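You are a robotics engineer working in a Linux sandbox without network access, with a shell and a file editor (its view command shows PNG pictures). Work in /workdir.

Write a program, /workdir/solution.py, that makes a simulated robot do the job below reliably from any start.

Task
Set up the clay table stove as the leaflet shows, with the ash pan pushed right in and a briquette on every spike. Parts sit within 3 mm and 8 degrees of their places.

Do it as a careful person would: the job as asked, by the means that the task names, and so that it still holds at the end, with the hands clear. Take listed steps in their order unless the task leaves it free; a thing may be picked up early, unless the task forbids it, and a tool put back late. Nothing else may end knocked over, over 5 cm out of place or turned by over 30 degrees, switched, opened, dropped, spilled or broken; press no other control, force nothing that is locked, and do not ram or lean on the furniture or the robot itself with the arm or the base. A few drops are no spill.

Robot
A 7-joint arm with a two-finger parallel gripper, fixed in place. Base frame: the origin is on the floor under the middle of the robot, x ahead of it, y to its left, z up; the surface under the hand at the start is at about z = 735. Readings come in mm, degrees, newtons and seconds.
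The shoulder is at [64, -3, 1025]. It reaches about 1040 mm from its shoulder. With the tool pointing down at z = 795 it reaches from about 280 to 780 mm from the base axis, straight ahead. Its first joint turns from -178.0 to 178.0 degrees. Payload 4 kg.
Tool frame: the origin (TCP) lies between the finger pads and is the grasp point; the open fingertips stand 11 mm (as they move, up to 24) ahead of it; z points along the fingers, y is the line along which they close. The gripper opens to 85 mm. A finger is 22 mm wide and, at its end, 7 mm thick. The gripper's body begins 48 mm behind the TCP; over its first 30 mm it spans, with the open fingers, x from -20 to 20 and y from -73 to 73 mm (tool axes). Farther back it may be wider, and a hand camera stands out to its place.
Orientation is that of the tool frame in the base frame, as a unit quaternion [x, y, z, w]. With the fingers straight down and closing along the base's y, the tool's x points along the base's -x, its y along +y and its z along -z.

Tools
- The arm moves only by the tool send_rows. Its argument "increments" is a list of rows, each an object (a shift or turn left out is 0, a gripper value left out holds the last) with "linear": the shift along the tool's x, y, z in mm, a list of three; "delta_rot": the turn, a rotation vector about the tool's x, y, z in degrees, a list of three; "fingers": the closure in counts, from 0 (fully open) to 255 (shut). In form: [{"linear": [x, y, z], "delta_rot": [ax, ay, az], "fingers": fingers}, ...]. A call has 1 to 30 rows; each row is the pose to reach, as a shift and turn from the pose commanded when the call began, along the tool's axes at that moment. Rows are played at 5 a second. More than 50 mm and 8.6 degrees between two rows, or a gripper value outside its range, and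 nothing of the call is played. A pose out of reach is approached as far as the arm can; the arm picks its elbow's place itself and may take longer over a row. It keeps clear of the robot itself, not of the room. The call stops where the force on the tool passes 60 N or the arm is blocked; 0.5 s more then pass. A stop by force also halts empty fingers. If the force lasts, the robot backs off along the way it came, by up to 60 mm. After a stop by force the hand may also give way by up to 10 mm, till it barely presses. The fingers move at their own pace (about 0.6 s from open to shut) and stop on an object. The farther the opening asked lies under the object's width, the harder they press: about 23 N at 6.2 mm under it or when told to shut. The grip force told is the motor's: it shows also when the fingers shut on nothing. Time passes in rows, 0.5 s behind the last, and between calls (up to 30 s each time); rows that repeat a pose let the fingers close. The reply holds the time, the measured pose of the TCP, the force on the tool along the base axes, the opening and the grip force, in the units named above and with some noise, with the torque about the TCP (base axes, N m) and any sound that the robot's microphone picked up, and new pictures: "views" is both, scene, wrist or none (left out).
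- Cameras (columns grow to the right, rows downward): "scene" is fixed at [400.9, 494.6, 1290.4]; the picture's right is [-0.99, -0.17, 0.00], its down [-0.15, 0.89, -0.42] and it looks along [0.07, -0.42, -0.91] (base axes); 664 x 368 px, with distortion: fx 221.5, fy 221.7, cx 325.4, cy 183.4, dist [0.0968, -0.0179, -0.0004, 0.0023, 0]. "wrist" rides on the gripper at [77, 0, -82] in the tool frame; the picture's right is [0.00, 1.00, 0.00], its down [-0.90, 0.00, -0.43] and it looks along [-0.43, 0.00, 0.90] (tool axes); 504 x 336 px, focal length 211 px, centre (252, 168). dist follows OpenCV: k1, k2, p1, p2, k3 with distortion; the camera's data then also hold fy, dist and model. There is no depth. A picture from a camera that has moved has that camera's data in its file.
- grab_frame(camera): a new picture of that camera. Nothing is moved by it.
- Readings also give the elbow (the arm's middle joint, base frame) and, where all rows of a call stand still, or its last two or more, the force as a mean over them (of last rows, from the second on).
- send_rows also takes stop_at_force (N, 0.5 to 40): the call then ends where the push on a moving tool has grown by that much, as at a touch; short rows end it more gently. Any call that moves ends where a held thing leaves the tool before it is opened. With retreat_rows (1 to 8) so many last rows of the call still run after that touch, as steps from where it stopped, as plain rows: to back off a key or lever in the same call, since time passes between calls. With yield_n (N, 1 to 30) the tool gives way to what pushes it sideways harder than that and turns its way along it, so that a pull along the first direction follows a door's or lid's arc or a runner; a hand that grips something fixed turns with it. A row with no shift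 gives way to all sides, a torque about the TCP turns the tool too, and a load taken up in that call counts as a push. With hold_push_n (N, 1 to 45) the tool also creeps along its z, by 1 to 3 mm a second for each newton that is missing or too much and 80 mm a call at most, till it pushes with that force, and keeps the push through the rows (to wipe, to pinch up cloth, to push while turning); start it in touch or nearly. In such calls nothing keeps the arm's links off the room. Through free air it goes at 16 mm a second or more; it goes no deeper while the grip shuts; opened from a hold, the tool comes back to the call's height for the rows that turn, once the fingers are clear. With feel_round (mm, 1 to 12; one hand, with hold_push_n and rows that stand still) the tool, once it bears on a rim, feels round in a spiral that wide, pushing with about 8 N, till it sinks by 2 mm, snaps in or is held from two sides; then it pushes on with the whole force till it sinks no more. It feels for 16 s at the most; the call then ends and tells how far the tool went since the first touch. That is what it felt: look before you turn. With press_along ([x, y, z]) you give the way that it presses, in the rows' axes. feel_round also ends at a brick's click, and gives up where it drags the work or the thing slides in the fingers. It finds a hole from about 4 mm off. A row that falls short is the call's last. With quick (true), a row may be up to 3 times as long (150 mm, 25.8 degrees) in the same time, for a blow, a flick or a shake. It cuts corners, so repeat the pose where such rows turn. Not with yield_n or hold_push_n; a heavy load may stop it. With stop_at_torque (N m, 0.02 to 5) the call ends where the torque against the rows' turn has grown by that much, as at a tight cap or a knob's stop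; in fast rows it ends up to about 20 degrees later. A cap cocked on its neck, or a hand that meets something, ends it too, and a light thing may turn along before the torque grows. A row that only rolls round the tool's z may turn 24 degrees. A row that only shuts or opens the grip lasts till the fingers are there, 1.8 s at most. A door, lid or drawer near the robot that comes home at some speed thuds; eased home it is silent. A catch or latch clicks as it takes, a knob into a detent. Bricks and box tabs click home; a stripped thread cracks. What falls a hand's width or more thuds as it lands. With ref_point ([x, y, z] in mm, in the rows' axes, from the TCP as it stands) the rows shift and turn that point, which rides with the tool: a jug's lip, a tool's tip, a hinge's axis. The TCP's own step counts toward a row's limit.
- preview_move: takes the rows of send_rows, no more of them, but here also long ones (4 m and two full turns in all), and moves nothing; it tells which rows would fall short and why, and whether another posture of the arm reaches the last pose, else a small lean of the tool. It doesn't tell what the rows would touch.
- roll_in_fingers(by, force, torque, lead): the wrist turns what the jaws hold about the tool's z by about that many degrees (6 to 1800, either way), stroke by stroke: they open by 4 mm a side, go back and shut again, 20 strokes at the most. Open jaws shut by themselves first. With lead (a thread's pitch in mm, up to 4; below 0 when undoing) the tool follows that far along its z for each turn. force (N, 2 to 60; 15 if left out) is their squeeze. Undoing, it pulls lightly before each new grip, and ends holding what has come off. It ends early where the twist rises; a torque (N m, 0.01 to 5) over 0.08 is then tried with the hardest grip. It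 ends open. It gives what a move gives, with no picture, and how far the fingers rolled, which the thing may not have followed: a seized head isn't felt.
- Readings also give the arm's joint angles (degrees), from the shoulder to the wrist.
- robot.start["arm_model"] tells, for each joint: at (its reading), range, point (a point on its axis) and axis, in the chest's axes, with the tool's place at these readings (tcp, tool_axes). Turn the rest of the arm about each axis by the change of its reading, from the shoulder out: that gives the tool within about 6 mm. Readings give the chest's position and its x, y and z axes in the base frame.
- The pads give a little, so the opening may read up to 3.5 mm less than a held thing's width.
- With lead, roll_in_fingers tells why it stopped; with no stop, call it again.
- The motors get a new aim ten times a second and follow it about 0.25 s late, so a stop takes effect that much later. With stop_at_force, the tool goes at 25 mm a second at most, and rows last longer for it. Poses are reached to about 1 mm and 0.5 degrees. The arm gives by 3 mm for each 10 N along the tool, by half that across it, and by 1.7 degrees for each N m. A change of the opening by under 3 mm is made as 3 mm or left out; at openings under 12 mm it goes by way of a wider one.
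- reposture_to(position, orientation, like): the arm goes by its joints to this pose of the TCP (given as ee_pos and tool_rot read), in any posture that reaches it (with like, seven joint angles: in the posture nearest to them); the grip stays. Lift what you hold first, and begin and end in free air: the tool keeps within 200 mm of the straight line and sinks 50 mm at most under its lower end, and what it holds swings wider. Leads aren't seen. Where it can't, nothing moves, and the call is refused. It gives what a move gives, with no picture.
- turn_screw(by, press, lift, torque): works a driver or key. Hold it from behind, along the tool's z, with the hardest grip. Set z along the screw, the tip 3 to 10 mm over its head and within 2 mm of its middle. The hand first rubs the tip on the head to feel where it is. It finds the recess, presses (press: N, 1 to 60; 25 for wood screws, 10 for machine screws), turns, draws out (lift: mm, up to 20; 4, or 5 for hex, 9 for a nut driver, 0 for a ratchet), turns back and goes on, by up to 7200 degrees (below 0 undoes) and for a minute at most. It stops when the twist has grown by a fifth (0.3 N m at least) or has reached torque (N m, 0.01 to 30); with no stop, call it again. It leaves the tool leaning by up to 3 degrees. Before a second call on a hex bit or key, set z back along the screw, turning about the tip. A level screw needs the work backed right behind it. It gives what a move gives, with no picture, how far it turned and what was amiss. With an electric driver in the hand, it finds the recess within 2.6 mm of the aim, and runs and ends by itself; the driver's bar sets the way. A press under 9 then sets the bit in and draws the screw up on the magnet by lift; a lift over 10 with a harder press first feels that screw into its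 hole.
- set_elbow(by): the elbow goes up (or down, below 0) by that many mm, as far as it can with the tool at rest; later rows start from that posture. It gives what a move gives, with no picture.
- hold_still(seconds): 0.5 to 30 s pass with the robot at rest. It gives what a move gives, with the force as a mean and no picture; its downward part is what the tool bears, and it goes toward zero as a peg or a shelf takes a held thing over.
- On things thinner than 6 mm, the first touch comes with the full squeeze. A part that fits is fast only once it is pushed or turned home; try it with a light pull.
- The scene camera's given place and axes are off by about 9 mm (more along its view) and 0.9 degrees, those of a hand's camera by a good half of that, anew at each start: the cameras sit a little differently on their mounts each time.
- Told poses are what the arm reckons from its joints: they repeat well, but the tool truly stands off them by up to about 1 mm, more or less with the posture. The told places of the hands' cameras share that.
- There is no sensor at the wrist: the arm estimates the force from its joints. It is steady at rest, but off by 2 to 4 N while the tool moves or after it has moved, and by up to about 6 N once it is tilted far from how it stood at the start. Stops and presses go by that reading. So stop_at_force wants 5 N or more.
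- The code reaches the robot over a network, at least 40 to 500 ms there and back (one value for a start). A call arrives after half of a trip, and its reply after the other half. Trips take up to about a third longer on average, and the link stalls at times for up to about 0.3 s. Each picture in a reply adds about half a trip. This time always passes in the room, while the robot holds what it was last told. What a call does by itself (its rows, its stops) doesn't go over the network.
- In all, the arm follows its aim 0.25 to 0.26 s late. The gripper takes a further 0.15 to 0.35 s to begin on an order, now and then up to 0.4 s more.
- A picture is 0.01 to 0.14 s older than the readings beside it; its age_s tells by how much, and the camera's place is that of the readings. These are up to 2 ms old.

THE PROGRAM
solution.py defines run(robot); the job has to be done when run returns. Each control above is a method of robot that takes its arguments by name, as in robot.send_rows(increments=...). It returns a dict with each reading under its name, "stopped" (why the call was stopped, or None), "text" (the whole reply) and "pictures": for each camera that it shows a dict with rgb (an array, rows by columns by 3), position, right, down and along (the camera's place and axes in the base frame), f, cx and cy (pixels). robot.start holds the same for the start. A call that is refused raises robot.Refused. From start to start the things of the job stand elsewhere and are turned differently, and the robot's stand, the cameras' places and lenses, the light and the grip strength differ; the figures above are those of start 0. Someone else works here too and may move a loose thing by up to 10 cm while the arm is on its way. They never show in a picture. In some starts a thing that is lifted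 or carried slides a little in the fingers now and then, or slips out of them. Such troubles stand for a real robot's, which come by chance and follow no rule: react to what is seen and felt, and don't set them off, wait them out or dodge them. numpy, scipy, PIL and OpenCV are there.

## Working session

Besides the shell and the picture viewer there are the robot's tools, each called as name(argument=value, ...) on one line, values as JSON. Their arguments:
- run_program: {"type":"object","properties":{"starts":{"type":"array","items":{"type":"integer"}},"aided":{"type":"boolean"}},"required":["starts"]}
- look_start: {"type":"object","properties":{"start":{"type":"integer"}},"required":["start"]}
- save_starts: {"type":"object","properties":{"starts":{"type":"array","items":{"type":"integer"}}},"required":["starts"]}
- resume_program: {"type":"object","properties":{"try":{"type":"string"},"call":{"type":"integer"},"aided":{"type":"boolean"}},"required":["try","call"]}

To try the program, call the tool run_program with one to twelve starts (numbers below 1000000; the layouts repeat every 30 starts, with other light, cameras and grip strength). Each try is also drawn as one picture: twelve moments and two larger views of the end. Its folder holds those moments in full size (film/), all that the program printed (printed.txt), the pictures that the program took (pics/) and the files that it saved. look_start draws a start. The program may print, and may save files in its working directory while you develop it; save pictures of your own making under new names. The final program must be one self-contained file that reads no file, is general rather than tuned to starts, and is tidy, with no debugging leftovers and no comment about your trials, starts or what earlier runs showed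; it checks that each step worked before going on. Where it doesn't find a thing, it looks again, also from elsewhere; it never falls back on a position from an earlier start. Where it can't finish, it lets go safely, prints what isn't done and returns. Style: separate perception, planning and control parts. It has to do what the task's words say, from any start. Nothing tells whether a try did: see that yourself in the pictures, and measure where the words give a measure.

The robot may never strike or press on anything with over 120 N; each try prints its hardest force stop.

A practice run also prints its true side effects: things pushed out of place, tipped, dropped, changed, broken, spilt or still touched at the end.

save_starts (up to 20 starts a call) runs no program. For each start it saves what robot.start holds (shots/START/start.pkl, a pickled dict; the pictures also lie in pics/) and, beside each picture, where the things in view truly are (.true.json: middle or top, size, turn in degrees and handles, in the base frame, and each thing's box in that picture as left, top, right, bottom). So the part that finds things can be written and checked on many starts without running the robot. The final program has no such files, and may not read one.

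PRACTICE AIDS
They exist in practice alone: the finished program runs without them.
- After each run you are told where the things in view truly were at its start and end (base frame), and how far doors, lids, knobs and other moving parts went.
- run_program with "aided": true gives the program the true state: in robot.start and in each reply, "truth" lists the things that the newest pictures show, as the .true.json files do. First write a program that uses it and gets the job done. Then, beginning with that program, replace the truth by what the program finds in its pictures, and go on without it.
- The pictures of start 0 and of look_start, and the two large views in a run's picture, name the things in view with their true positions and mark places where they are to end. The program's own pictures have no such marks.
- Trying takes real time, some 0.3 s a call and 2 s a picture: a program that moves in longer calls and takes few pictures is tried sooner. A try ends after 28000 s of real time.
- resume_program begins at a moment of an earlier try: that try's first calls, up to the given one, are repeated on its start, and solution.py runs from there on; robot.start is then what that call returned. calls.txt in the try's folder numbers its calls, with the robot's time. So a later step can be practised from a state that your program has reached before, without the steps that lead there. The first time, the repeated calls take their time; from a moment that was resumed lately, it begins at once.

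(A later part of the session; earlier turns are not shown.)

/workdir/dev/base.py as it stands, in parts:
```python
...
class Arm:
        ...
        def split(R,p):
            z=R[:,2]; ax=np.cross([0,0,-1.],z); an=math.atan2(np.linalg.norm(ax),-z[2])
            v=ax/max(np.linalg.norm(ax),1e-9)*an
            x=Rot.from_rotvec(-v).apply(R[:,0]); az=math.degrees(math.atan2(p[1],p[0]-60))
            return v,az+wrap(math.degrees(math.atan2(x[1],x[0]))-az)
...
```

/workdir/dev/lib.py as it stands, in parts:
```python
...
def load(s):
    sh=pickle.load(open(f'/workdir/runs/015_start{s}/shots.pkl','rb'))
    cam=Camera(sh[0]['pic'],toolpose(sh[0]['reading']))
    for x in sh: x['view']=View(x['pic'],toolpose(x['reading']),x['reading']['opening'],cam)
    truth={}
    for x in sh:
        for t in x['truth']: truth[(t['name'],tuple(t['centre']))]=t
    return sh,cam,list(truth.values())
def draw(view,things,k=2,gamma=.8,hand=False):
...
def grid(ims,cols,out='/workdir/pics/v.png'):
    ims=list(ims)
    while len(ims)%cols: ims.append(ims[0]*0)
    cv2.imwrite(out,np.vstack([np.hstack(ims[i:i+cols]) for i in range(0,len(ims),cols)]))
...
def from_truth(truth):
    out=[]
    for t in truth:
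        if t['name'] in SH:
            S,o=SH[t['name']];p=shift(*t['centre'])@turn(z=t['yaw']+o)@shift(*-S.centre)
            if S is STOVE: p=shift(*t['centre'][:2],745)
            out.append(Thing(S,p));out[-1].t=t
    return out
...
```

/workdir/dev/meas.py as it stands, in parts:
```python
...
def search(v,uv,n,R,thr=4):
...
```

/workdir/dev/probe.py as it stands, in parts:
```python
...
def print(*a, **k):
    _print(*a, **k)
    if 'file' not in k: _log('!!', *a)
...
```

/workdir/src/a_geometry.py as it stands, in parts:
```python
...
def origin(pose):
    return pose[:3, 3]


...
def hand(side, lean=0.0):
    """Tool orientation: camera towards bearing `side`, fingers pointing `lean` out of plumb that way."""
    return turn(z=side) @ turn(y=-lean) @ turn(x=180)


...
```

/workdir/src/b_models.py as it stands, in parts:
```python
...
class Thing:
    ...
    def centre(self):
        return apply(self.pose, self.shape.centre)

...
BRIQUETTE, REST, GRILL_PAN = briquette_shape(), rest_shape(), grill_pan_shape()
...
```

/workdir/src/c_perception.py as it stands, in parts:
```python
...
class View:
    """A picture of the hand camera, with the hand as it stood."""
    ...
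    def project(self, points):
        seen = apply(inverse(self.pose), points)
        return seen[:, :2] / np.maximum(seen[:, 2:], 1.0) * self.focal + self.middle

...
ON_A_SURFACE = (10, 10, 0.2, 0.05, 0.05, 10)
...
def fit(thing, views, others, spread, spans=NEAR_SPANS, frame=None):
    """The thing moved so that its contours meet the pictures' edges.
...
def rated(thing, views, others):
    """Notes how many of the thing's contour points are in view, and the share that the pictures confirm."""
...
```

```bash
cd /workdir; for s in 31 32 34 50 55 89; do echo == $s; grep -E "seated|!!" runs/019_start$s/log.txt | cut -c1-200; done
```

```text
== 31
[ 175.1 c55] seated v14 ash pan [682.3 295.2 772.6] tilt 0.1 yaw 0.1 sup 0.67/179 moved [-0.7  1.1  0. ]  ERR [-1.7  0.2  0.6] tt 0
[ 234.0 c80] seated v19 grate [722.3 293.2 822.5] tilt 0.4 yaw 60.2 sup 0.70/416 moved [ 0.3 -0.5 -0.1]  ERR [-0.7 -0.8  0.5] tt 0
[ 282.3 c101] seated v23 briquette [775.5 294.3 822.6] tilt 0.1 yaw 60.1 sup 0.77/61 moved [0.7 0.3 0.1]  ERR [-0.5  0.3  0.6] tt 0
[ 328.4 c121] seated v27 briquette [746.4 340.4 822.6] tilt 5.9 yaw 0.1 sup 0.93/57 moved [-2.5 -0.6 -0.1]  ERR [-2.6 -0.6  0.6] tt 0
[ 377.2 c144] !! briquette 2: the briquette could not be lined up
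[ 487.2 c187] !! briquette 2: the briquette could not be lined up
[ 639.7 c235] !! briquette 2: a move was stopped (stopped in row 5: the held thing left the tool; the commanded pose is now the measured one)
[ 678.4 c248] !! briquette 2: the arm fell short of a pose
[ 680.7 c250] !! briquette 2: the arm fell short of a pose
[ 683.1 c252] !! briquette 2: the arm fell short of a pose
[ 683.1 c252] !! Stopped: the briquette 2 could not be put in its place. In place: ash pan, grate, briquette 1. The other parts are not.
== 32
[ 215.2 c87] seated v20 ash pan [682.2 243.  772.2] tilt 0.2 yaw 0.1 sup 0.67/177 moved [-1.4 -0.7  0.1]  ERR [-1.8 -0.   0.2] tt 0
[ 232.8 c96] !! grate: a move was stopped (stopped in row 5: the held thing left the tool; the commanded pose is now the measured one)
[ 327.7 c136] seated v32 grate [723.5 243.7 822.2] tilt 0.2 yaw 59.7 sup 0.74/416 moved [-0.2  0.3  0.1]  ERR [ 0.5 -0.3  0.2] tt 0
[ 367.8 c156] seated v36 briquette [776.7 243.5 821.9] tilt 0.2 yaw 59.8 sup 0.67/61 moved [ 0.2  0.2 -0.1]  ERR [ 0.7 -0.5 -0.1] tt 0
[ 397.0 c169] !! briquette 2: the briquette sits too badly in the fingers
[ 502.0 c210] seated v50 briquette [749.8 290.3 822.1] tilt 0.1 yaw 59.4 sup 0.77/61 moved [-0.3  0.  -0. ]  ERR [0.8 0.3 0.1] tt 0
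[ 547.8 c233] seated v54 briquette [750.2 196.2 822. ] tilt 0.2 yaw 59.3 sup 0.72/61 moved [-0.4 -0.4  0.1]  ERR [ 0.2 -0.8 -0. ] tt 0
[ 593.6 c256] seated v58 briquette [695.5 290.4 822.4] tilt 0.2 yaw 120.6 sup 0.80/61 moved [-0.3  0.2  0.3]  ERR [ 0.5 -0.6  0.4] tt 0
[ 634.1 c276] seated v62 briquette [696.  196.7 822.2] tilt 0.3 yaw 59.6 sup 0.81/61 moved [0.  0.1 0.4]  ERR [ 0.  -0.3  0.2] tt 0
[ 744.2 c322] seated v69 briquette [669.3 244.  822. ] tilt 0.2 yaw -179.8 sup 0.68/61 moved [-0.1  0.   0.2]  ERR [ 0.3  0.  -0. ] tt 180
[ 750.0 c324] !! pan rest 1: things are not where they were around the pan rest
[ 835.9 c362] seated v80 pan rest [808.2 293.4 858.2] tilt 0.1 yaw 0.1 sup 0.72/54 moved [-0.2 -0.6  0. ]  ERR [ 0.2 -0.6  0.2] tt 0
[ 840.4 c364] !! pan rest 2: things are not where they were around the pan rest
[ 891.6 c381] !! pan rest 2: things are not where they were around the pan rest
[ 972.3 c415] seated v98 pan rest [636.2 292.8 857.8] tilt 0.2 yaw 0.0 sup 0.81/56 moved [-0.2  0.1  0.3]  ERR [-0.8 -0.2 -0.2] tt 0
[1009.5 c434] seated v102 pan rest [722.4 144.5 857.3] tilt 0.1 yaw -59.8 sup 0.74/46 moved [ 0.1  0.2 -0. ]  ERR [ 0.4 -0.5 -0.7] tt 0
[1065.7 c460] seated v107 grill pan [721.2 244.1 900.9] tilt 0.7 yaw 90.0 sup 0.84/315 moved [-1.2 -0.1 -2.4]  ERR [-0.8 -0.9 -0.1] tt 0
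[1065.7 c460] !! The stove is set up.
== 34
[  84.2 c26] !! ash pan: things are not where they were around the ash pan
[ 200.2 c70] seated v21 ash pan [632.4 195.4 771.7] tilt 0.2 yaw -0.0 sup 0.72/178 moved [-1.2  0.6  0.1]  ERR [-1.6  1.4 -0.3] tt 0
[ 246.2 c95] seated v26 grate [673.6 195.  821.8] tilt 0.1 yaw 60.3 sup 0.76/416 moved [-0.   0.2  0.3]  ERR [ 0.6  1.  -0.2] tt 0
[ 285.2 c118] seated v30 briquette [727.8 195.4 821.3] tilt 0.1 yaw 61.3 sup 0.69/61 moved [ 0.4 -0.  -0. ]  ERR [ 0.8  0.4 -0.7] tt 0
[ 322.8 c138] seated v34 briquette [701.  241.2 821.7] tilt 0.3 yaw 120.0 sup 0.57/61 moved [0.6 0.  0.1]  ERR [ 1.   1.2 -0.3] tt 0
[ 322.8 c138] !! briquette 2: the briquette is not seen in its place
[ 446.1 c191] !! briquette 2: the briquette could not be lined up
[ 572.4 c238] !! briquette 2: the arm fell short of a pose
[ 618.2 c257] !! briquette 2: the arm fell short of a pose
[ 619.7 c259] !! briquette 2: the arm fell short of a pose
[ 621.2 c261] !! briquette 2: the arm fell short of a pose
[ 622.7 c263] !! briquette 2: the arm fell short of a pose
[ 622.7 c263] !! Stopped: the briquette 2 could not be put in its place. In place: ash pan, grate, briquette 1. The other parts are not.
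== 50
[ 154.2 c55] seated v14 ash pan [632.3 345.  773.7] tilt 0.2 yaw 0.3 sup 0.74/179 moved [-1.1  0.8  0.2]  ERR [-0.7 -0.   1.7] tt 0
[ 197.0 c75] seated v19 grate [672.2 345.3 823.9] tilt 0.3 yaw 60.0 sup 0.81/416 moved [-0.5  0.1  0.2]  ERR [0.2 0.3 1.9] tt 0
[ 234.9 c95] seated v23 briquette [726.2 345.3 823.4] tilt 0.2 yaw -0.3 sup 0.86/61 moved [0.1 0.1 0. ]  ERR [0.2 0.3 1.4] tt 0
[ 275.4 c116] seated v27 briquette [700.4 393.9 826.5] tilt 0.4 yaw 60.6 sup 0.73/61 moved [ 1.5  2.  -0.3]  ERR [0.4 0.9 4.5] tt 0
[ 311.2 c136] !! briquette 2: the briquette could not be lined up
[ 462.1 c196] !! briquette 2: the briquette could not be lined up
[ 594.0 c245] !! briquette 2: the arm fell short of a pose
[ 638.5 c264] !! briquette 2: the arm fell short of a pose
[ 640.0 c266] !! briquette 2: the arm fell short of a pose
[ 641.6 c268] !! briquette 2: the arm fell short of a pose
[ 641.6 c268] !! Stopped: the briquette 2 could not be put in its place. In place: ash pan, grate, briquette 1. The other parts are not.
== 55
[ 147.2 c49] seated v14 ash pan [682.7 243.2 772.1] tilt 0.2 yaw 0.1 sup 0.69/178 moved [-0.9 -0.6  0. ]  ERR [-0.3  0.2  0.1] tt 0
[ 195.8 c74] seated v19 grate [723.  244.5 822. ] tilt 0.1 yaw 60.1 sup 0.71/416 moved [ 0.2 -0.  -0. ]  ERR [-0.  -0.5  0. ] tt 0
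[ 201.2 c76] !! briquette 1: things are not where they were around the briquette
[ 279.1 c111] seated v30 briquette [777.3 244.8 821.6] tilt 0.2 yaw 60.6 sup 0.61/61 moved [ 0.5 -0.1 -0.1]  ERR [ 0.3 -0.2 -0.4] tt 0
[ 319.7 c134] seated v34 briquette [749.9 290.6 821.8] tilt 0.2 yaw 119.9 sup 0.65/61 moved [ 0.8 -0.2 -0. ]  ERR [ 0.9 -0.4 -0.2] tt 0
[ 361.7 c157] seated v38 briquette [749.6 197.9 822.1] tilt 0.2 yaw 59.6 sup 0.77/61 moved [ 0.4 -0.2  0.2]  ERR [ 0.6 -0.1  0.1] tt 0
[ 400.2 c178] seated v42 briquette [695.  291.3 822.1] tilt 0.1 yaw -60.5 sup 0.79/61 moved [ 0.  -0.  -0.1]  ERR [-0.   0.3  0.1] tt 0
[ 439.2 c198] seated v46 briquette [695.1 197.4 821.8] tilt 0.0 yaw 120.6 sup 0.78/61 moved [ 0.2 -0.4  0.1]  ERR [ 0.1 -0.6 -0.2] tt 0
[ 475.2 c218] seated v50 briquette [669.  244.1 821.9] tilt 0.2 yaw 1.0 sup 0.62/61 moved [ 0.2 -0.   0.1]  ERR [-0.   0.1 -0.1] tt 0
[ 505.1 c231] !! pan rest 1: the arm fell short of a pose
[ 561.7 c253] !! pan rest 1: things are not where they were around the pan rest
[ 607.0 c270] !! pan rest 1: things are not where they were around the pan rest
[ 751.8 c359] !! pan rest 1: the pan rest would not go into its place
[ 844.4 c402] seated v98 pan rest [808.3 293.6 858.2] tilt 0.3 yaw 30.0 sup 0.68/54 moved [ 0.4 -0.1  0. ]  ERR [ 0.3 -0.4  0.2] tt 0
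[ 848.5 c404] !! pan rest 2: things are not where they were around the pan rest
[ 932.0 c442] seated v109 pan rest [636.6 293.4 858. ] tilt 0.2 yaw -0.2 sup 0.76/56 moved [ 0.2 -0.1  0.1]  ERR [-0.4 -0.6  0. ] tt 0
[ 936.7 c444] !! pan rest 3: things are not where they were around the pan rest
[1012.7 c479] seated v120 pan rest [722.7 144.8 857.9] tilt 0.1 yaw 0.0 sup 0.70/55 moved [ 0.6 -0.1  0.1]  ERR [-0.3 -0.2 -0.1] tt 0
[1071.0 c506] seated v125 grill pan [720.4 243.3 901.3] tilt 0.8 yaw -90.3 sup 0.74/303 moved [-1.6 -0.4 -2.6]  ERR [-0.6  0.3  0.3] tt 0
[1071.0 c506] !! The stove is set up.
== 89
[ 105.9 c34] !! ash pan: a move was stopped (stopped in row 5: the held thing left the tool; the commanded pose is now the measured one)
[ 235.1 c79] seated v21 ash pan [682.7  95.6 772. ] tilt 0.2 yaw 0.1 sup 0.80/177 moved [-0.9  1.4  0. ]  ERR [-1.3  0.6 -0. ] tt 0
[ 285.1 c101] seated v26 grate [722.1  94.1 822.1] tilt 0.1 yaw 60.3 sup 0.82/416 moved [ 0.2 -0.1  0. ]  ERR [0.1 0.1 0.1] tt 0
[ 333.5 c125] seated v30 briquette [776.9  94.  821.9] tilt 0.1 yaw 60.4 sup 0.76/61 moved [ 0.4 -0.2  0. ]  ERR [ 0.9 -0.  -0.1] tt 0
[ 379.9 c148] seated v34 briquette [748.9 141.6 821.7] tilt 0.1 yaw 60.3 sup 0.78/61 moved [-0.1  0.1  0.1]  ERR [-0.1  0.6 -0.3] tt 0
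[ 426.4 c171] seated v38 briquette [749.8  47.4 821.6] tilt 0.4 yaw 0.0 sup 0.67/61 moved [ 0.5  0.2 -0. ]  ERR [ 0.8  0.4 -0.4] tt 0
[ 470.9 c194] seated v42 briquette [695.4 141.3 822. ] tilt 0.2 yaw -59.9 sup 0.96/61 moved [ 0.2 -0.3  0.3]  ERR [0.4 0.3 0. ] tt 0
[ 512.9 c215] seated v46 briquette [695.8  47.5 821.9] tilt 0.1 yaw 59.8 sup 0.87/61 moved [-0.1  0.2  0.3]  ERR [-0.2  0.5 -0.1] tt 0
[ 536.0 c226] !! briquette 6: a move was stopped (stopped in row 7: the held thing left the tool; the commanded pose is now the measured one)
[ 601.0 c245] !! briquette 6: things are not where they were around the briquette
[ 789.8 c312] seated v67 briquette [668.4  93.9 821.8] tilt 0.1 yaw -60.2 sup 0.87/61 moved [ 0.  -0.3  0.2]  ERR [ 0.4 -0.1 -0.2] tt 180
[ 806.3 c321] !! pan rest 1: a move was stopped (stopped in row 5: the held thing left the tool; the commanded pose is now the measured one)
[ 890.0 c356] seated v78 pan rest [808.3 144.1 857.5] tilt 0.2 yaw 0.2 sup 0.88/55 moved [ 0.  -0.2 -0.1]  ERR [ 0.3  0.1 -0.5] tt 0
[ 928.0 c375] seated v82 pan rest [636.2 143.8 857.5] tilt 0.1 yaw -29.9 sup 0.84/55 moved [ 0.1 -0.1  0. ]  ERR [ 0.2  0.8 -0.5] tt 0
[ 965.7 c395] seated v86 pan rest [722.4  -4.4 857.4] tilt 0.2 yaw -29.8 sup 0.82/49 moved [ 0.4 -0.   0.2]  ERR [ 0.4  0.6 -0.6] tt 0
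[1032.9 c422] seated v91 grill pan [725.1  99.  900.6] tilt 0.6 yaw -88.7 sup 0.77/325 moved [ 2.6  4.9 -1.4]  ERR [ 0.1  1.  -0.4] tt 0
[1085.1 c444] seated v96 grill pan [720.6  94.  900.8] tilt 1.1 yaw -88.9 sup 0.84/322 moved [-2.2 -1.  -2.5]  ERR [-0.4 -1.  -0.2] tt 0
[1085.1 c444] !! The stove is set up.
```

```bash
cd /workdir; cat >> dev/lib.py <<'E'
class _Cam: pass
def runviews(name):
    V=pickle.load(open(f'/workdir/runs/{name}/views.pkl','rb'));cam=_Cam();cam.mount=V[-1]['mount'];out=[]
    for x in V:
        v=View(x['image'],x['tool'],x['opening'],cam);v.truth=x['truth'];v.call=x['call'];v.opening=x['opening'];out.append(v)
    return out
def raw(view,k=2,gamma=.6):
    return cv2.resize((255*(view.image/255)**gamma).astype(np.uint8),None,fx=k,fy=k,interpolation=cv2.INTER_CUBIC)[...,::-1].copy()
E
cat > dev/q1.py <<'E'
from lib import *
ims=[]
for r,n in (('019_start31',27),('019_start34',34),('019_start50',27),('019_start55',50)):
    V=runviews(r);v=V[n];T=from_truth(v.truth)
    ims.append(draw(v,T,2,.6)[:,150:900])
grid(ims,2)
E
cd dev; python q1.py
```

```text
(no output)
```

View /workdir/pics/v.png

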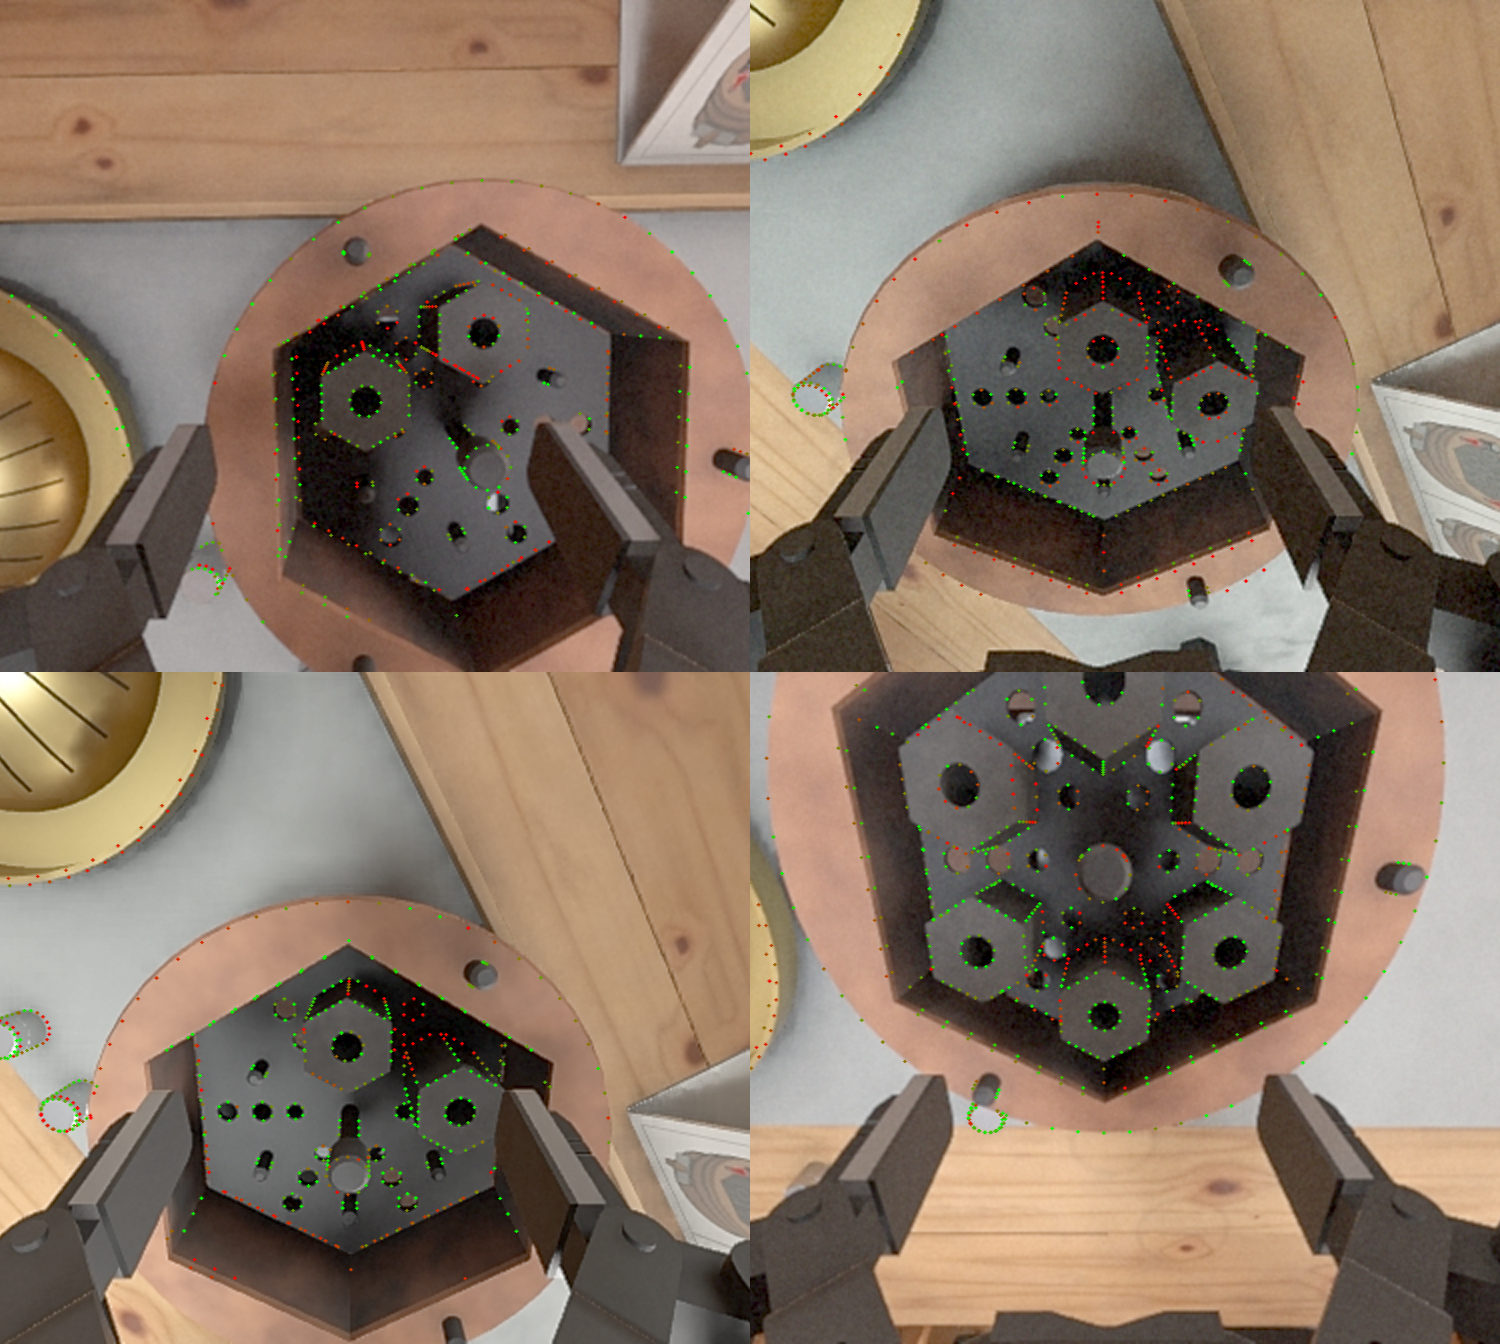

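```bash
cd /workdir; for s in 32 55 89 34; do echo == $s; grep -E -B1 "!!.*(not where)" runs/019_start$s/log.txt | grep follow| cut -c1-200; done; echo; sed -n '/errors briquette 6/,/errors pan rest 1/p' runs/019_start55/log.txt | cut -c1-230 | grep -v "^      "
```

```text
== 32
[ 750.0 c324] follow v70 False pan rest [558.3 377.4 757.8] tilt 0.0 yaw 0.0 sup 0.49/55  ERR [ 0.3 -0.6 -0.2] tt 0
[ 840.4 c364] follow v81 False pan rest [558.  321.9 758. ] tilt 0.0 yaw 0.0 sup 0.55/56  ERR [-0.  -0.1 -0. ] tt 0
[ 891.6 c381] follow v88 False pan rest [558.  321.5 757.9] tilt 0.0 yaw -0.0 sup 0.61/56  ERR [ 0.  -0.5 -0.1] tt 0
== 55
[ 201.2 c76] follow v20 False briquette [ 705.3 -151.   770.9] tilt 0.0 yaw 41.2 sup 0.13/61  ERR [60.3 -5.  -0.1] tt 0
[ 561.7 c253] follow v60 False pan rest [538.7 375.3 757.8] tilt 0.0 yaw 0.0 sup 0.58/54  ERR [-0.3 -0.7 -0.2] tt 0
[ 607.0 c270] follow v67 False pan rest [538.9 375.5 757.8] tilt 0.0 yaw -0.0 sup 0.57/54  ERR [-0.1 -0.5 -0.2] tt 0
[ 848.5 c404] follow v99 False pan rest [558.  321.7 757.8] tilt 0.0 yaw 0.0 sup 0.58/56  ERR [-0.  -0.3 -0.2] tt 0
[ 936.7 c444] follow v110 False pan rest [650.6  84.2 757.8] tilt 0.0 yaw 0.0 sup 0.58/55  ERR [-0.4  0.2 -0.2] tt 0
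== 89
[ 601.0 c245] follow v54 False briquette [ 832.3 -298.1  763.8] tilt 76.9 yaw 84.9 sup 0.19/66  ERR [ 8.3 -5.1 -8.2] tt 65
== 34
[  84.2 c26] follow v10 False ash pan [540.5  10.5 759.5] tilt 0.0 yaw 90.1 sup 0.81/86  ERR [ 0.5 -0.5 -0.5] tt 0

[ 475.2 c218]    errors briquette 6 [0.4 1. ]
[ 475.2 c218]    errors briquette 6 [0.4 1. ]
[ 475.2 c218] plan ('pan rest', array([475. , 476.9, 747.9]), 0.9, (array([  0., -22.,   0.]), 59.9998794379687), 30.029191806996188, 46)
[ 481.8 c220] follow v51 True pan rest [474.7 473.8 745.4] tilt 12.5 yaw -0.1 sup 0.79/52  ERR [-0.3 -3.2 -2.6] tt 0
[ 500.6 c229] in hand v52 pan rest sup 0.79/39 slide [ 3.9 -0.1 -3.4] [ 0.  12.5  0.1] w 23.5  ERR [-0.4  0.1  1. ] tt 12
[ 503.4 c231]   reply None [771.6, 278.9, 905.5] [-0.1, -0.3, -1.0] 23.5 out of reach, approached as far as the arm can: row 5 (row 5: joint 4 at its end (1 is at the shoulder); short by 7.0 mm and 0.0 degrees)
[ 505.1 c231] !! pan rest 1: the arm fell short of a pose
[ 507.2 c233] in hand v53 pan rest sup 0.84/39 slide [-0.   0.  -0.1] [ 0.  -0.1  0. ] w 23.5  ERR [-0.4 -0.   0.8] tt 1
[ 514.5 c235] let go pan rest [650.7  84.1 758.7] [-1.0, 0.4, 5.1] [9.6, 48.8, 1.1, 86.0, 1.6, 35.5, -10.4]
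[ 553.0 c251] found (v59) stove [722.1 243.7 800.8] tilt 0.1 yaw 0.0 sup 0.75/1487 
[ 553.0 c251] plan ('pan rest', array([538.7, 375.3, 757.8]), 1.0, (array([  0., -22.,   0.]), 30.000469795085277), 30.02919180699622, 46)
[ 561.7 c253] follow v60 False pan rest [538.7 375.3 757.8] tilt 0.0 yaw 0.0 sup 0.58/54  ERR [-0.3 -0.7 -0.2] tt 0
[ 561.7 c253] !! pan rest 1: things are not where they were around the pan rest
[ 593.8 c267] found (v66) stove [722.1 243.7 800.8] tilt 0.1 yaw 0.0 sup 0.75/1487 
[ 593.8 c267] plan ('pan rest', array([538.9, 375.5, 757.8]), 1.0, (array([ -0., -22.,   0.]), 29.999998156755073), 30.02919180699622, 46)
[ 607.0 c270] follow v67 False pan rest [538.9 375.5 757.8] tilt 0.0 yaw -0.0 sup 0.57/54  ERR [-0.1 -0.5 -0.2] tt 0
[ 607.0 c270] !! pan rest 1: things are not where they were around the pan rest
[ 639.3 c284] found (v73) stove [722.1 243.7 800.8] tilt 0.1 yaw 0.0 sup 0.75/1487 
[ 639.3 c284] plan ('pan rest', array([539.1, 375.5, 757.8]), 1.0, (array([ -0., -22.,   0.]), 29.999900353160264), 30.02919180699622, 46)
[ 653.3 c287] follow v74 True pan rest [539.3 375.2 757.8] tilt 0.0 yaw -0.0 sup 0.61/54  ERR [ 0.3 -0.8 -0.2] tt 0
[ 668.5 c296] in hand v75 pan rest sup 0.59/40 slide [-0.1  0.2 -0.1] [0.  0.1 0. ] w 23.5  ERR [ 0.  -0.4  0. ] tt 0
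[ 672.2 c299] in hand v76 pan rest sup 0.75/45 slide [-3.8 -0.2 -1.7] [ -0.  -22.2  -0.2] w 23.5  ERR [-3.8 -2.8 -0.5] tt 0
[ 677.3 c301] in hand v77 pan rest sup 0.75/45 slide [1.  0.  2.5] [ 0.  12.9  0. ] w 23.5  ERR [-1.2 -0.7 -2.9] tt 22
[ 682.7 c305]   reply stopped in row 11: the force on the tool changed by as much as was asked; the commanded pose now lies on the row's line, as far along as the tool got [801.9, 289.5, 888.9] [-1.7, -0.4, -0.2] 23.5 stopped in r
[ 687.5 c307] in hand v78 pan rest sup 0.63/45 slide [ 0.   0.1 -0.1] [-0.  -0.  -0.1] w 23.5  ERR [-2.  -1.7 -2.8] tt 9
[ 689.8 c309] in hand v79 pan rest sup 0.73/44 slide [ 0.1  0.  -0.1] [-0.  -0.1 -0.1] w 23.5  ERR [-1.8 -1.6 -2.9] tt 9
[ 694.1 c314]   reply stopped in row 11: the force on the tool changed by as much as was asked; the commanded pose now lies on the row's line, as far along as the tool got [800.7, 289.3, 887.6] [-0.4, -0.7, -1.3] 23.5 stopped in r
[ 698.9 c316] in hand v80 pan rest sup 0.72/44 slide [ 0.1 -0.  -0.1] [-0.   0.1 -0. ] w 23.5  ERR [-1.7 -0.7 -2.3] tt 9
[ 701.1 c318] in hand v81 pan rest sup 0.73/44 slide [ 0.1  0.  -0.1] [-0.   0.  -0.1] w 23.5  ERR [-2.  -1.6 -2.8] tt 9
[ 709.6 c327]   reply stopped in row 10: the force on the tool changed by as much as was asked; the commanded pose now lies on the row's line, as far along as the tool got [803.2, 289.8, 889.4] [0.4, -0.6, 0.2] 23.5 stopped in row
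[ 714.2 c329] in hand v82 pan rest sup 0.75/44 slide [ 0. -0.  0.] [-0.  0. -0.] w 23.5  ERR [-1.7 -1.4 -2.4] tt 9
[ 716.4 c331] in hand v83 pan rest sup 0.66/45 slide [ 0.   0.1 -0.2] [-0.   0.1 -0.1] w 23.5  ERR [-1.6 -0.8 -1.9] tt 9
[ 723.9 c339]   reply stopped in row 11: the force on the tool changed by as much as was asked; the commanded pose now lies on the row's line, as far along as the tool got [800.6, 290.0, 887.3] [0.1, -0.4, -0.8] 23.5 stopped in ro
[ 728.7 c341] in hand v84 pan rest sup 0.74/44 slide [ 0.1 -0.1 -0. ] [-0. -0. -0.] w 23.5  ERR [-2.2 -1.7 -2.4] tt 9
[ 731.0 c343] in hand v85 pan rest sup 0.75/44 slide [-0.  -0.1 -0. ] [-0.  -0.1 -0.1] w 23.5  ERR [-2.4 -0.8 -2.4] tt 9
[ 735.4 c348]   reply stopped in row 11: the force on the tool changed by as much as was asked; the commanded pose now lies on the row's line, as far along as the tool got [801.4, 290.7, 888.8] [-1.0, -1.0, -0.7] 23.5 stopped in r
[ 740.3 c350] in hand v86 pan rest sup 0.70/44 slide [ 0.   0.1 -0.1] [-0.   0.  -0.1] w 23.5  ERR [-2.1 -1.8 -2.1] tt 9
[ 742.5 c352] in hand v87 pan rest sup 0.74/44 slide [ 0.1 -0.  -0. ] [-0.  -0.  -0.1] w 23.5  ERR [-2.3 -1.5 -1.5] tt 9
[ 748.0 c358]   reply stopped in row 11: the force on the tool changed by as much as was asked; the commanded pose now lies on the row's line, as far along as the tool got [801.6, 288.0, 886.8] [-1.0, -0.8, -1.4] 23.5 stopped in r
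[ 751.8 c359] !! pan rest 1: the pan rest would not go into its place
[ 753.6 c361] in hand v88 pan rest sup 0.75/44 slide [ 0.1 -0.1 -0. ] [-0.  0. -0.] w 23.5  ERR [-1.7 -1.2 -2. ] tt 8
[ 761.8 c363] let go pan rest [769.8  53.8 757.1] [-1.2, -0.5, 1.8] [-22.9, 62.6, -39.1, 78.4, 37.7, 23.7, 7.8]
[ 801.9 c380] found (v94) stove [722.1 243.7 800.8] tilt 0.1 yaw 0.0 sup 0.75/1487 
[ 801.9 c380] plan ('pan rest', array([773.3,  56.2, 757.9]), 0.9, (array([  0., -22.,   0.]), -0.00022452072546179459), 30.02919180699622, 46)
[ 814.0 c383] follow v95 True pan rest [772.5  56.1 757.8] tilt 0.0 yaw -0.0 sup 0.79/55  ERR [-0.5  0.1 -0.2] tt 0
[ 826.9 c390] in hand v96 pan rest sup 0.56/44 slide [-0.3  0.3 -0.2] [0.  0.3 0. ] w 23.5  ERR [ 0.  -0.1  0.1] tt 0
[ 826.9 c390]    drift [1.6 1.  0. ]
[ 830.5 c393] in hand v97 pan rest sup 0.60/47 slide [ 0.2 -0.1 -0.1] [0. 0. 0.] w 23.5  ERR [-0.3 -0.6 -0. ] tt 0
[ 838.1 c398] let go pan rest [808.  293.7 858.2] [0.9, -0.6, -1.6] [16.7, 63.4, -10.9, 36.6, 6.4, 58.8, 8.0]
[ 844.4 c402] seated v98 pan rest [808.3 293.6 858.2] tilt 0.3 yaw 30.0 sup 0.68/54 moved [ 0.4 -0.1  0. ]  ERR [ 0.3 -0.4  0.2] tt 0
[ 844.4 c402]    errors pan rest 1 [0.7 0.4]
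```

```bash
cd /workdir; cat > dev/q2.py <<'E'
from lib import *
ims=[]
for r,n in (('019_start32',70),('019_start32',81),('019_start55',51),('019_start55',60),('019_start55',75),('019_start55',76),('019_start55',96),('018_start30',44)):
    V=runviews(r);v=V[n];T=from_truth(v.truth)
    t=min([t for t in T if t.shape is REST],key=lambda t:np.linalg.norm(t.centre-origin(v.hand.pose)))
    u=v.project(t.centre[None])[0].astype(int);k=5;h=36
    t2=fit(t,[v],[],ON_A_SURFACE)
    print(r,n,rated(t,[v],[]).support,t2.support,v.grain)
    cr=lambda im:im[(u[1]-h)*k:(u[1]+h)*k,(u[0]-h)*k:(u[0]+h)*k]
    ims+= [cr(raw(v,k,1.)),cr(draw(v,[t2],k,1.))]
grid(ims,4)
E
cd dev; python q2.py
```

```text
019_start32 70 0.5706532941127935 0.5496012737493331 0.7200854420661926
019_start32 81 0.5778782076113441 0.5823166814638594 0.7200822234153748
019_start55 51 0.5935357234994724 0.6161313378606044 1.1863417625427246
019_start55 60 0.4468668264501442 0.5762251094200047 1.1385498046875
019_start55 75 0.6528080286199038 0.6545460966508665 1.217160701751709
019_start55 76 0.5236801186920329 0.6053515004206853 1.186342477798462
019_start55 96 0.5446511462021005 0.5777804341401291 1.2322815656661987
018_start30 44 0.6473323813289459 0.8080327825020982 1.3052595853805542
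```

View /workdir/pics/v.png

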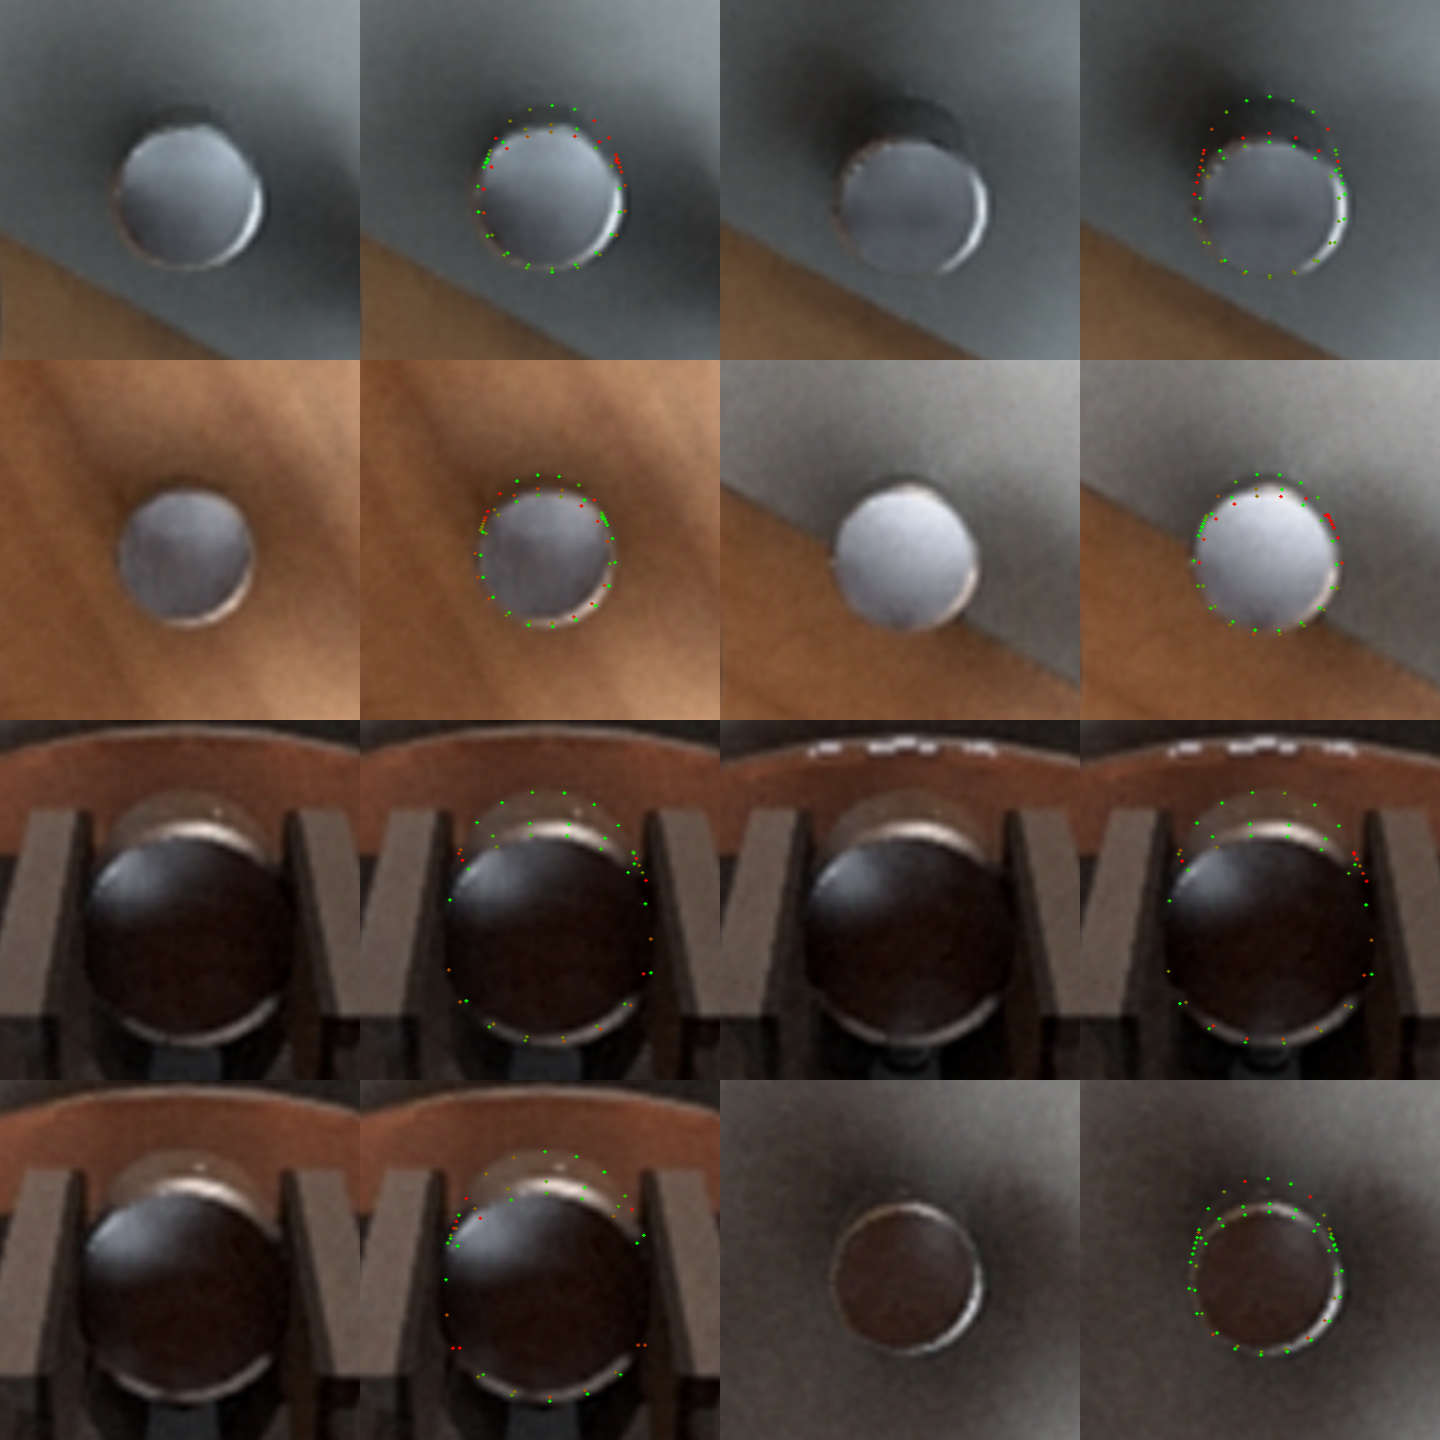

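```bash
cd /workdir; for s in 31 32 34 50 55 89; do echo == $s; python - <<E
import re
L=open('runs/019_start$s/log.txt').read().split('\n')
for i,l in enumerate(L):
    m=re.search(r'slide \[(.*?)\] \[(.*?)\]',l)
    if m:
        a=[abs(float(x)) for x in m.group(1).split()];b=[abs(float(x)) for x in m.group(2).split()]
        if max(a)>1.5 or max(b)>1.5: print(l[:200])
    if 'left the tool' in l and 'reply' in l:
        print(L[i-1][:200]);print(l[:170])
        j=next(k for k in range(i,len(L)) if 'found' in L[k] or k==len(L)-1)
        if '$s'!='31':print('\n'.join(x[:150] for x in L[j:j+12] if x.startswith('   ') and 'tilt 0.0' not in x))
E
done
```

```text
== 31
[ 626.5 c228] follow v61 True briquette [710.1  75.4 771.2] tilt 0.3 yaw 59.2 sup 0.91/61  ERR [0.1 0.4 0.2] tt 0
[ 637.9 c235]   reply stopped in row 5: the held thing left the tool; the commanded pose is now the measured one [706.2, 75.7, 827.4] [-2.3, -0.8, -1.5] 23.9 stopped in r
== 32
[ 110.0 c35] in hand v11 ash pan sup 0.73/20 slide [-0.2  0.2  6. ] [-0.  -2.9 -0.1] w 17.9  ERR [-0.3  0.9 -5.4] tt 0
[ 222.0 c89] follow v21 True grate [752.    8.5 776. ] tilt 0.0 yaw 30.0 sup 0.82/176  ERR [-0.  -0.5  0. ] tt 0
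[ 231.1 c96]   reply stopped in row 5: the held thing left the tool; the commanded pose is now the measured one [748.9, 8.6, 841.2] [0.4, 1.1, -2.8] 0.0 stopped in row 5:
      briquette [494.8   2.6 752. ] tilt 90.0 yaw 80.8 sup 0.85/253 
== 34
== 50
[ 105.8 c36] in hand v11 ash pan sup 0.70/76 slide [ 0.5 -0.2  1.6] [ 0.3 -1.1 -0.1] w 18.1  ERR [0.4 0.4 2.3] tt 2
[ 113.6 c39] in hand v12 ash pan sup 0.81/77 slide [-0.4  0.8  2.1] [ 0.2 -1.8  0.5] w 18.1  ERR [ 0.3 -0.4  0.8] tt 1
== 55
[ 500.6 c229] in hand v52 pan rest sup 0.79/39 slide [ 3.9 -0.1 -3.4] [ 0.  12.5  0.1] w 23.5  ERR [-0.4  0.1  1. ] tt 12
[ 672.2 c299] in hand v76 pan rest sup 0.75/45 slide [-3.8 -0.2 -1.7] [ -0.  -22.2  -0.2] w 23.5  ERR [-3.8 -2.8 -0.5] tt 0
[ 677.3 c301] in hand v77 pan rest sup 0.75/45 slide [1.  0.  2.5] [ 0.  12.9  0. ] w 23.5  ERR [-1.2 -0.7 -2.9] tt 22
[ 912.5 c430] in hand v107 pan rest sup 0.81/37 slide [ 3.1 -0.1 -1.2] [-0.1 13.1 -0. ] w 24.0  ERR [-0.4 -0.1  0.1] tt 13
== 89
[  92.0 c26] follow v10 True ash pan [590.1 -89.7 759.9] tilt 0.0 yaw 89.9 sup 0.79/86  ERR [ 0.1 -0.7 -0.1] tt 0
[ 104.3 c34]   reply stopped in row 5: the held thing left the tool; the commanded pose is now the measured one [589.6, -169.9, 910.5] [0.0, 1.0, -1.1] 0.0 stopped in row

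[ 405.0 c159] in hand v36 briquette sup 0.92/49 slide [-0.4 -0.2  5.3] [-0.1  0.3 -0.2] w 34.6  ERR [ 0.7  0.5 -0.9] tt 0
[ 522.0 c218] follow v47 True briquette [ 785.2 -295.7  770.7] tilt 0.0 yaw 33.0 sup 0.97/61  ERR [ 0.2  0.3 -0.3] tt 0
[ 533.7 c226]   reply stopped in row 7: the held thing left the tool; the commanded pose is now the measured one [771.3, -261.4, 931.6] [0.8, 0.0, 0.8] 0.0 heard: thud | 
      briquette [ 832.3 -298.1  763.8] tilt 76.9 yaw 84.9 sup 0.66/66 
[ 794.0 c314] follow v68 True pan rest [642.7 240.4 757.7] tilt 0.0 yaw 0.0 sup 0.73/55  ERR [-0.3  0.4 -0.3] tt 0
[ 804.5 c321]   reply stopped in row 5: the held thing left the tool; the commanded pose is now the measured one [636.7, 240.5, 806.8] [0.4, 1.5, -0.7] 0.0 stopped in row

[1000.0 c408] in hand v88 grill pan sup 0.65/65 slide [-3.6 -0.8 13.3] [ 1.3 -3.5  0.2] w 6.1  ERR [-2.  -2.8 -0.5] tt 2
```

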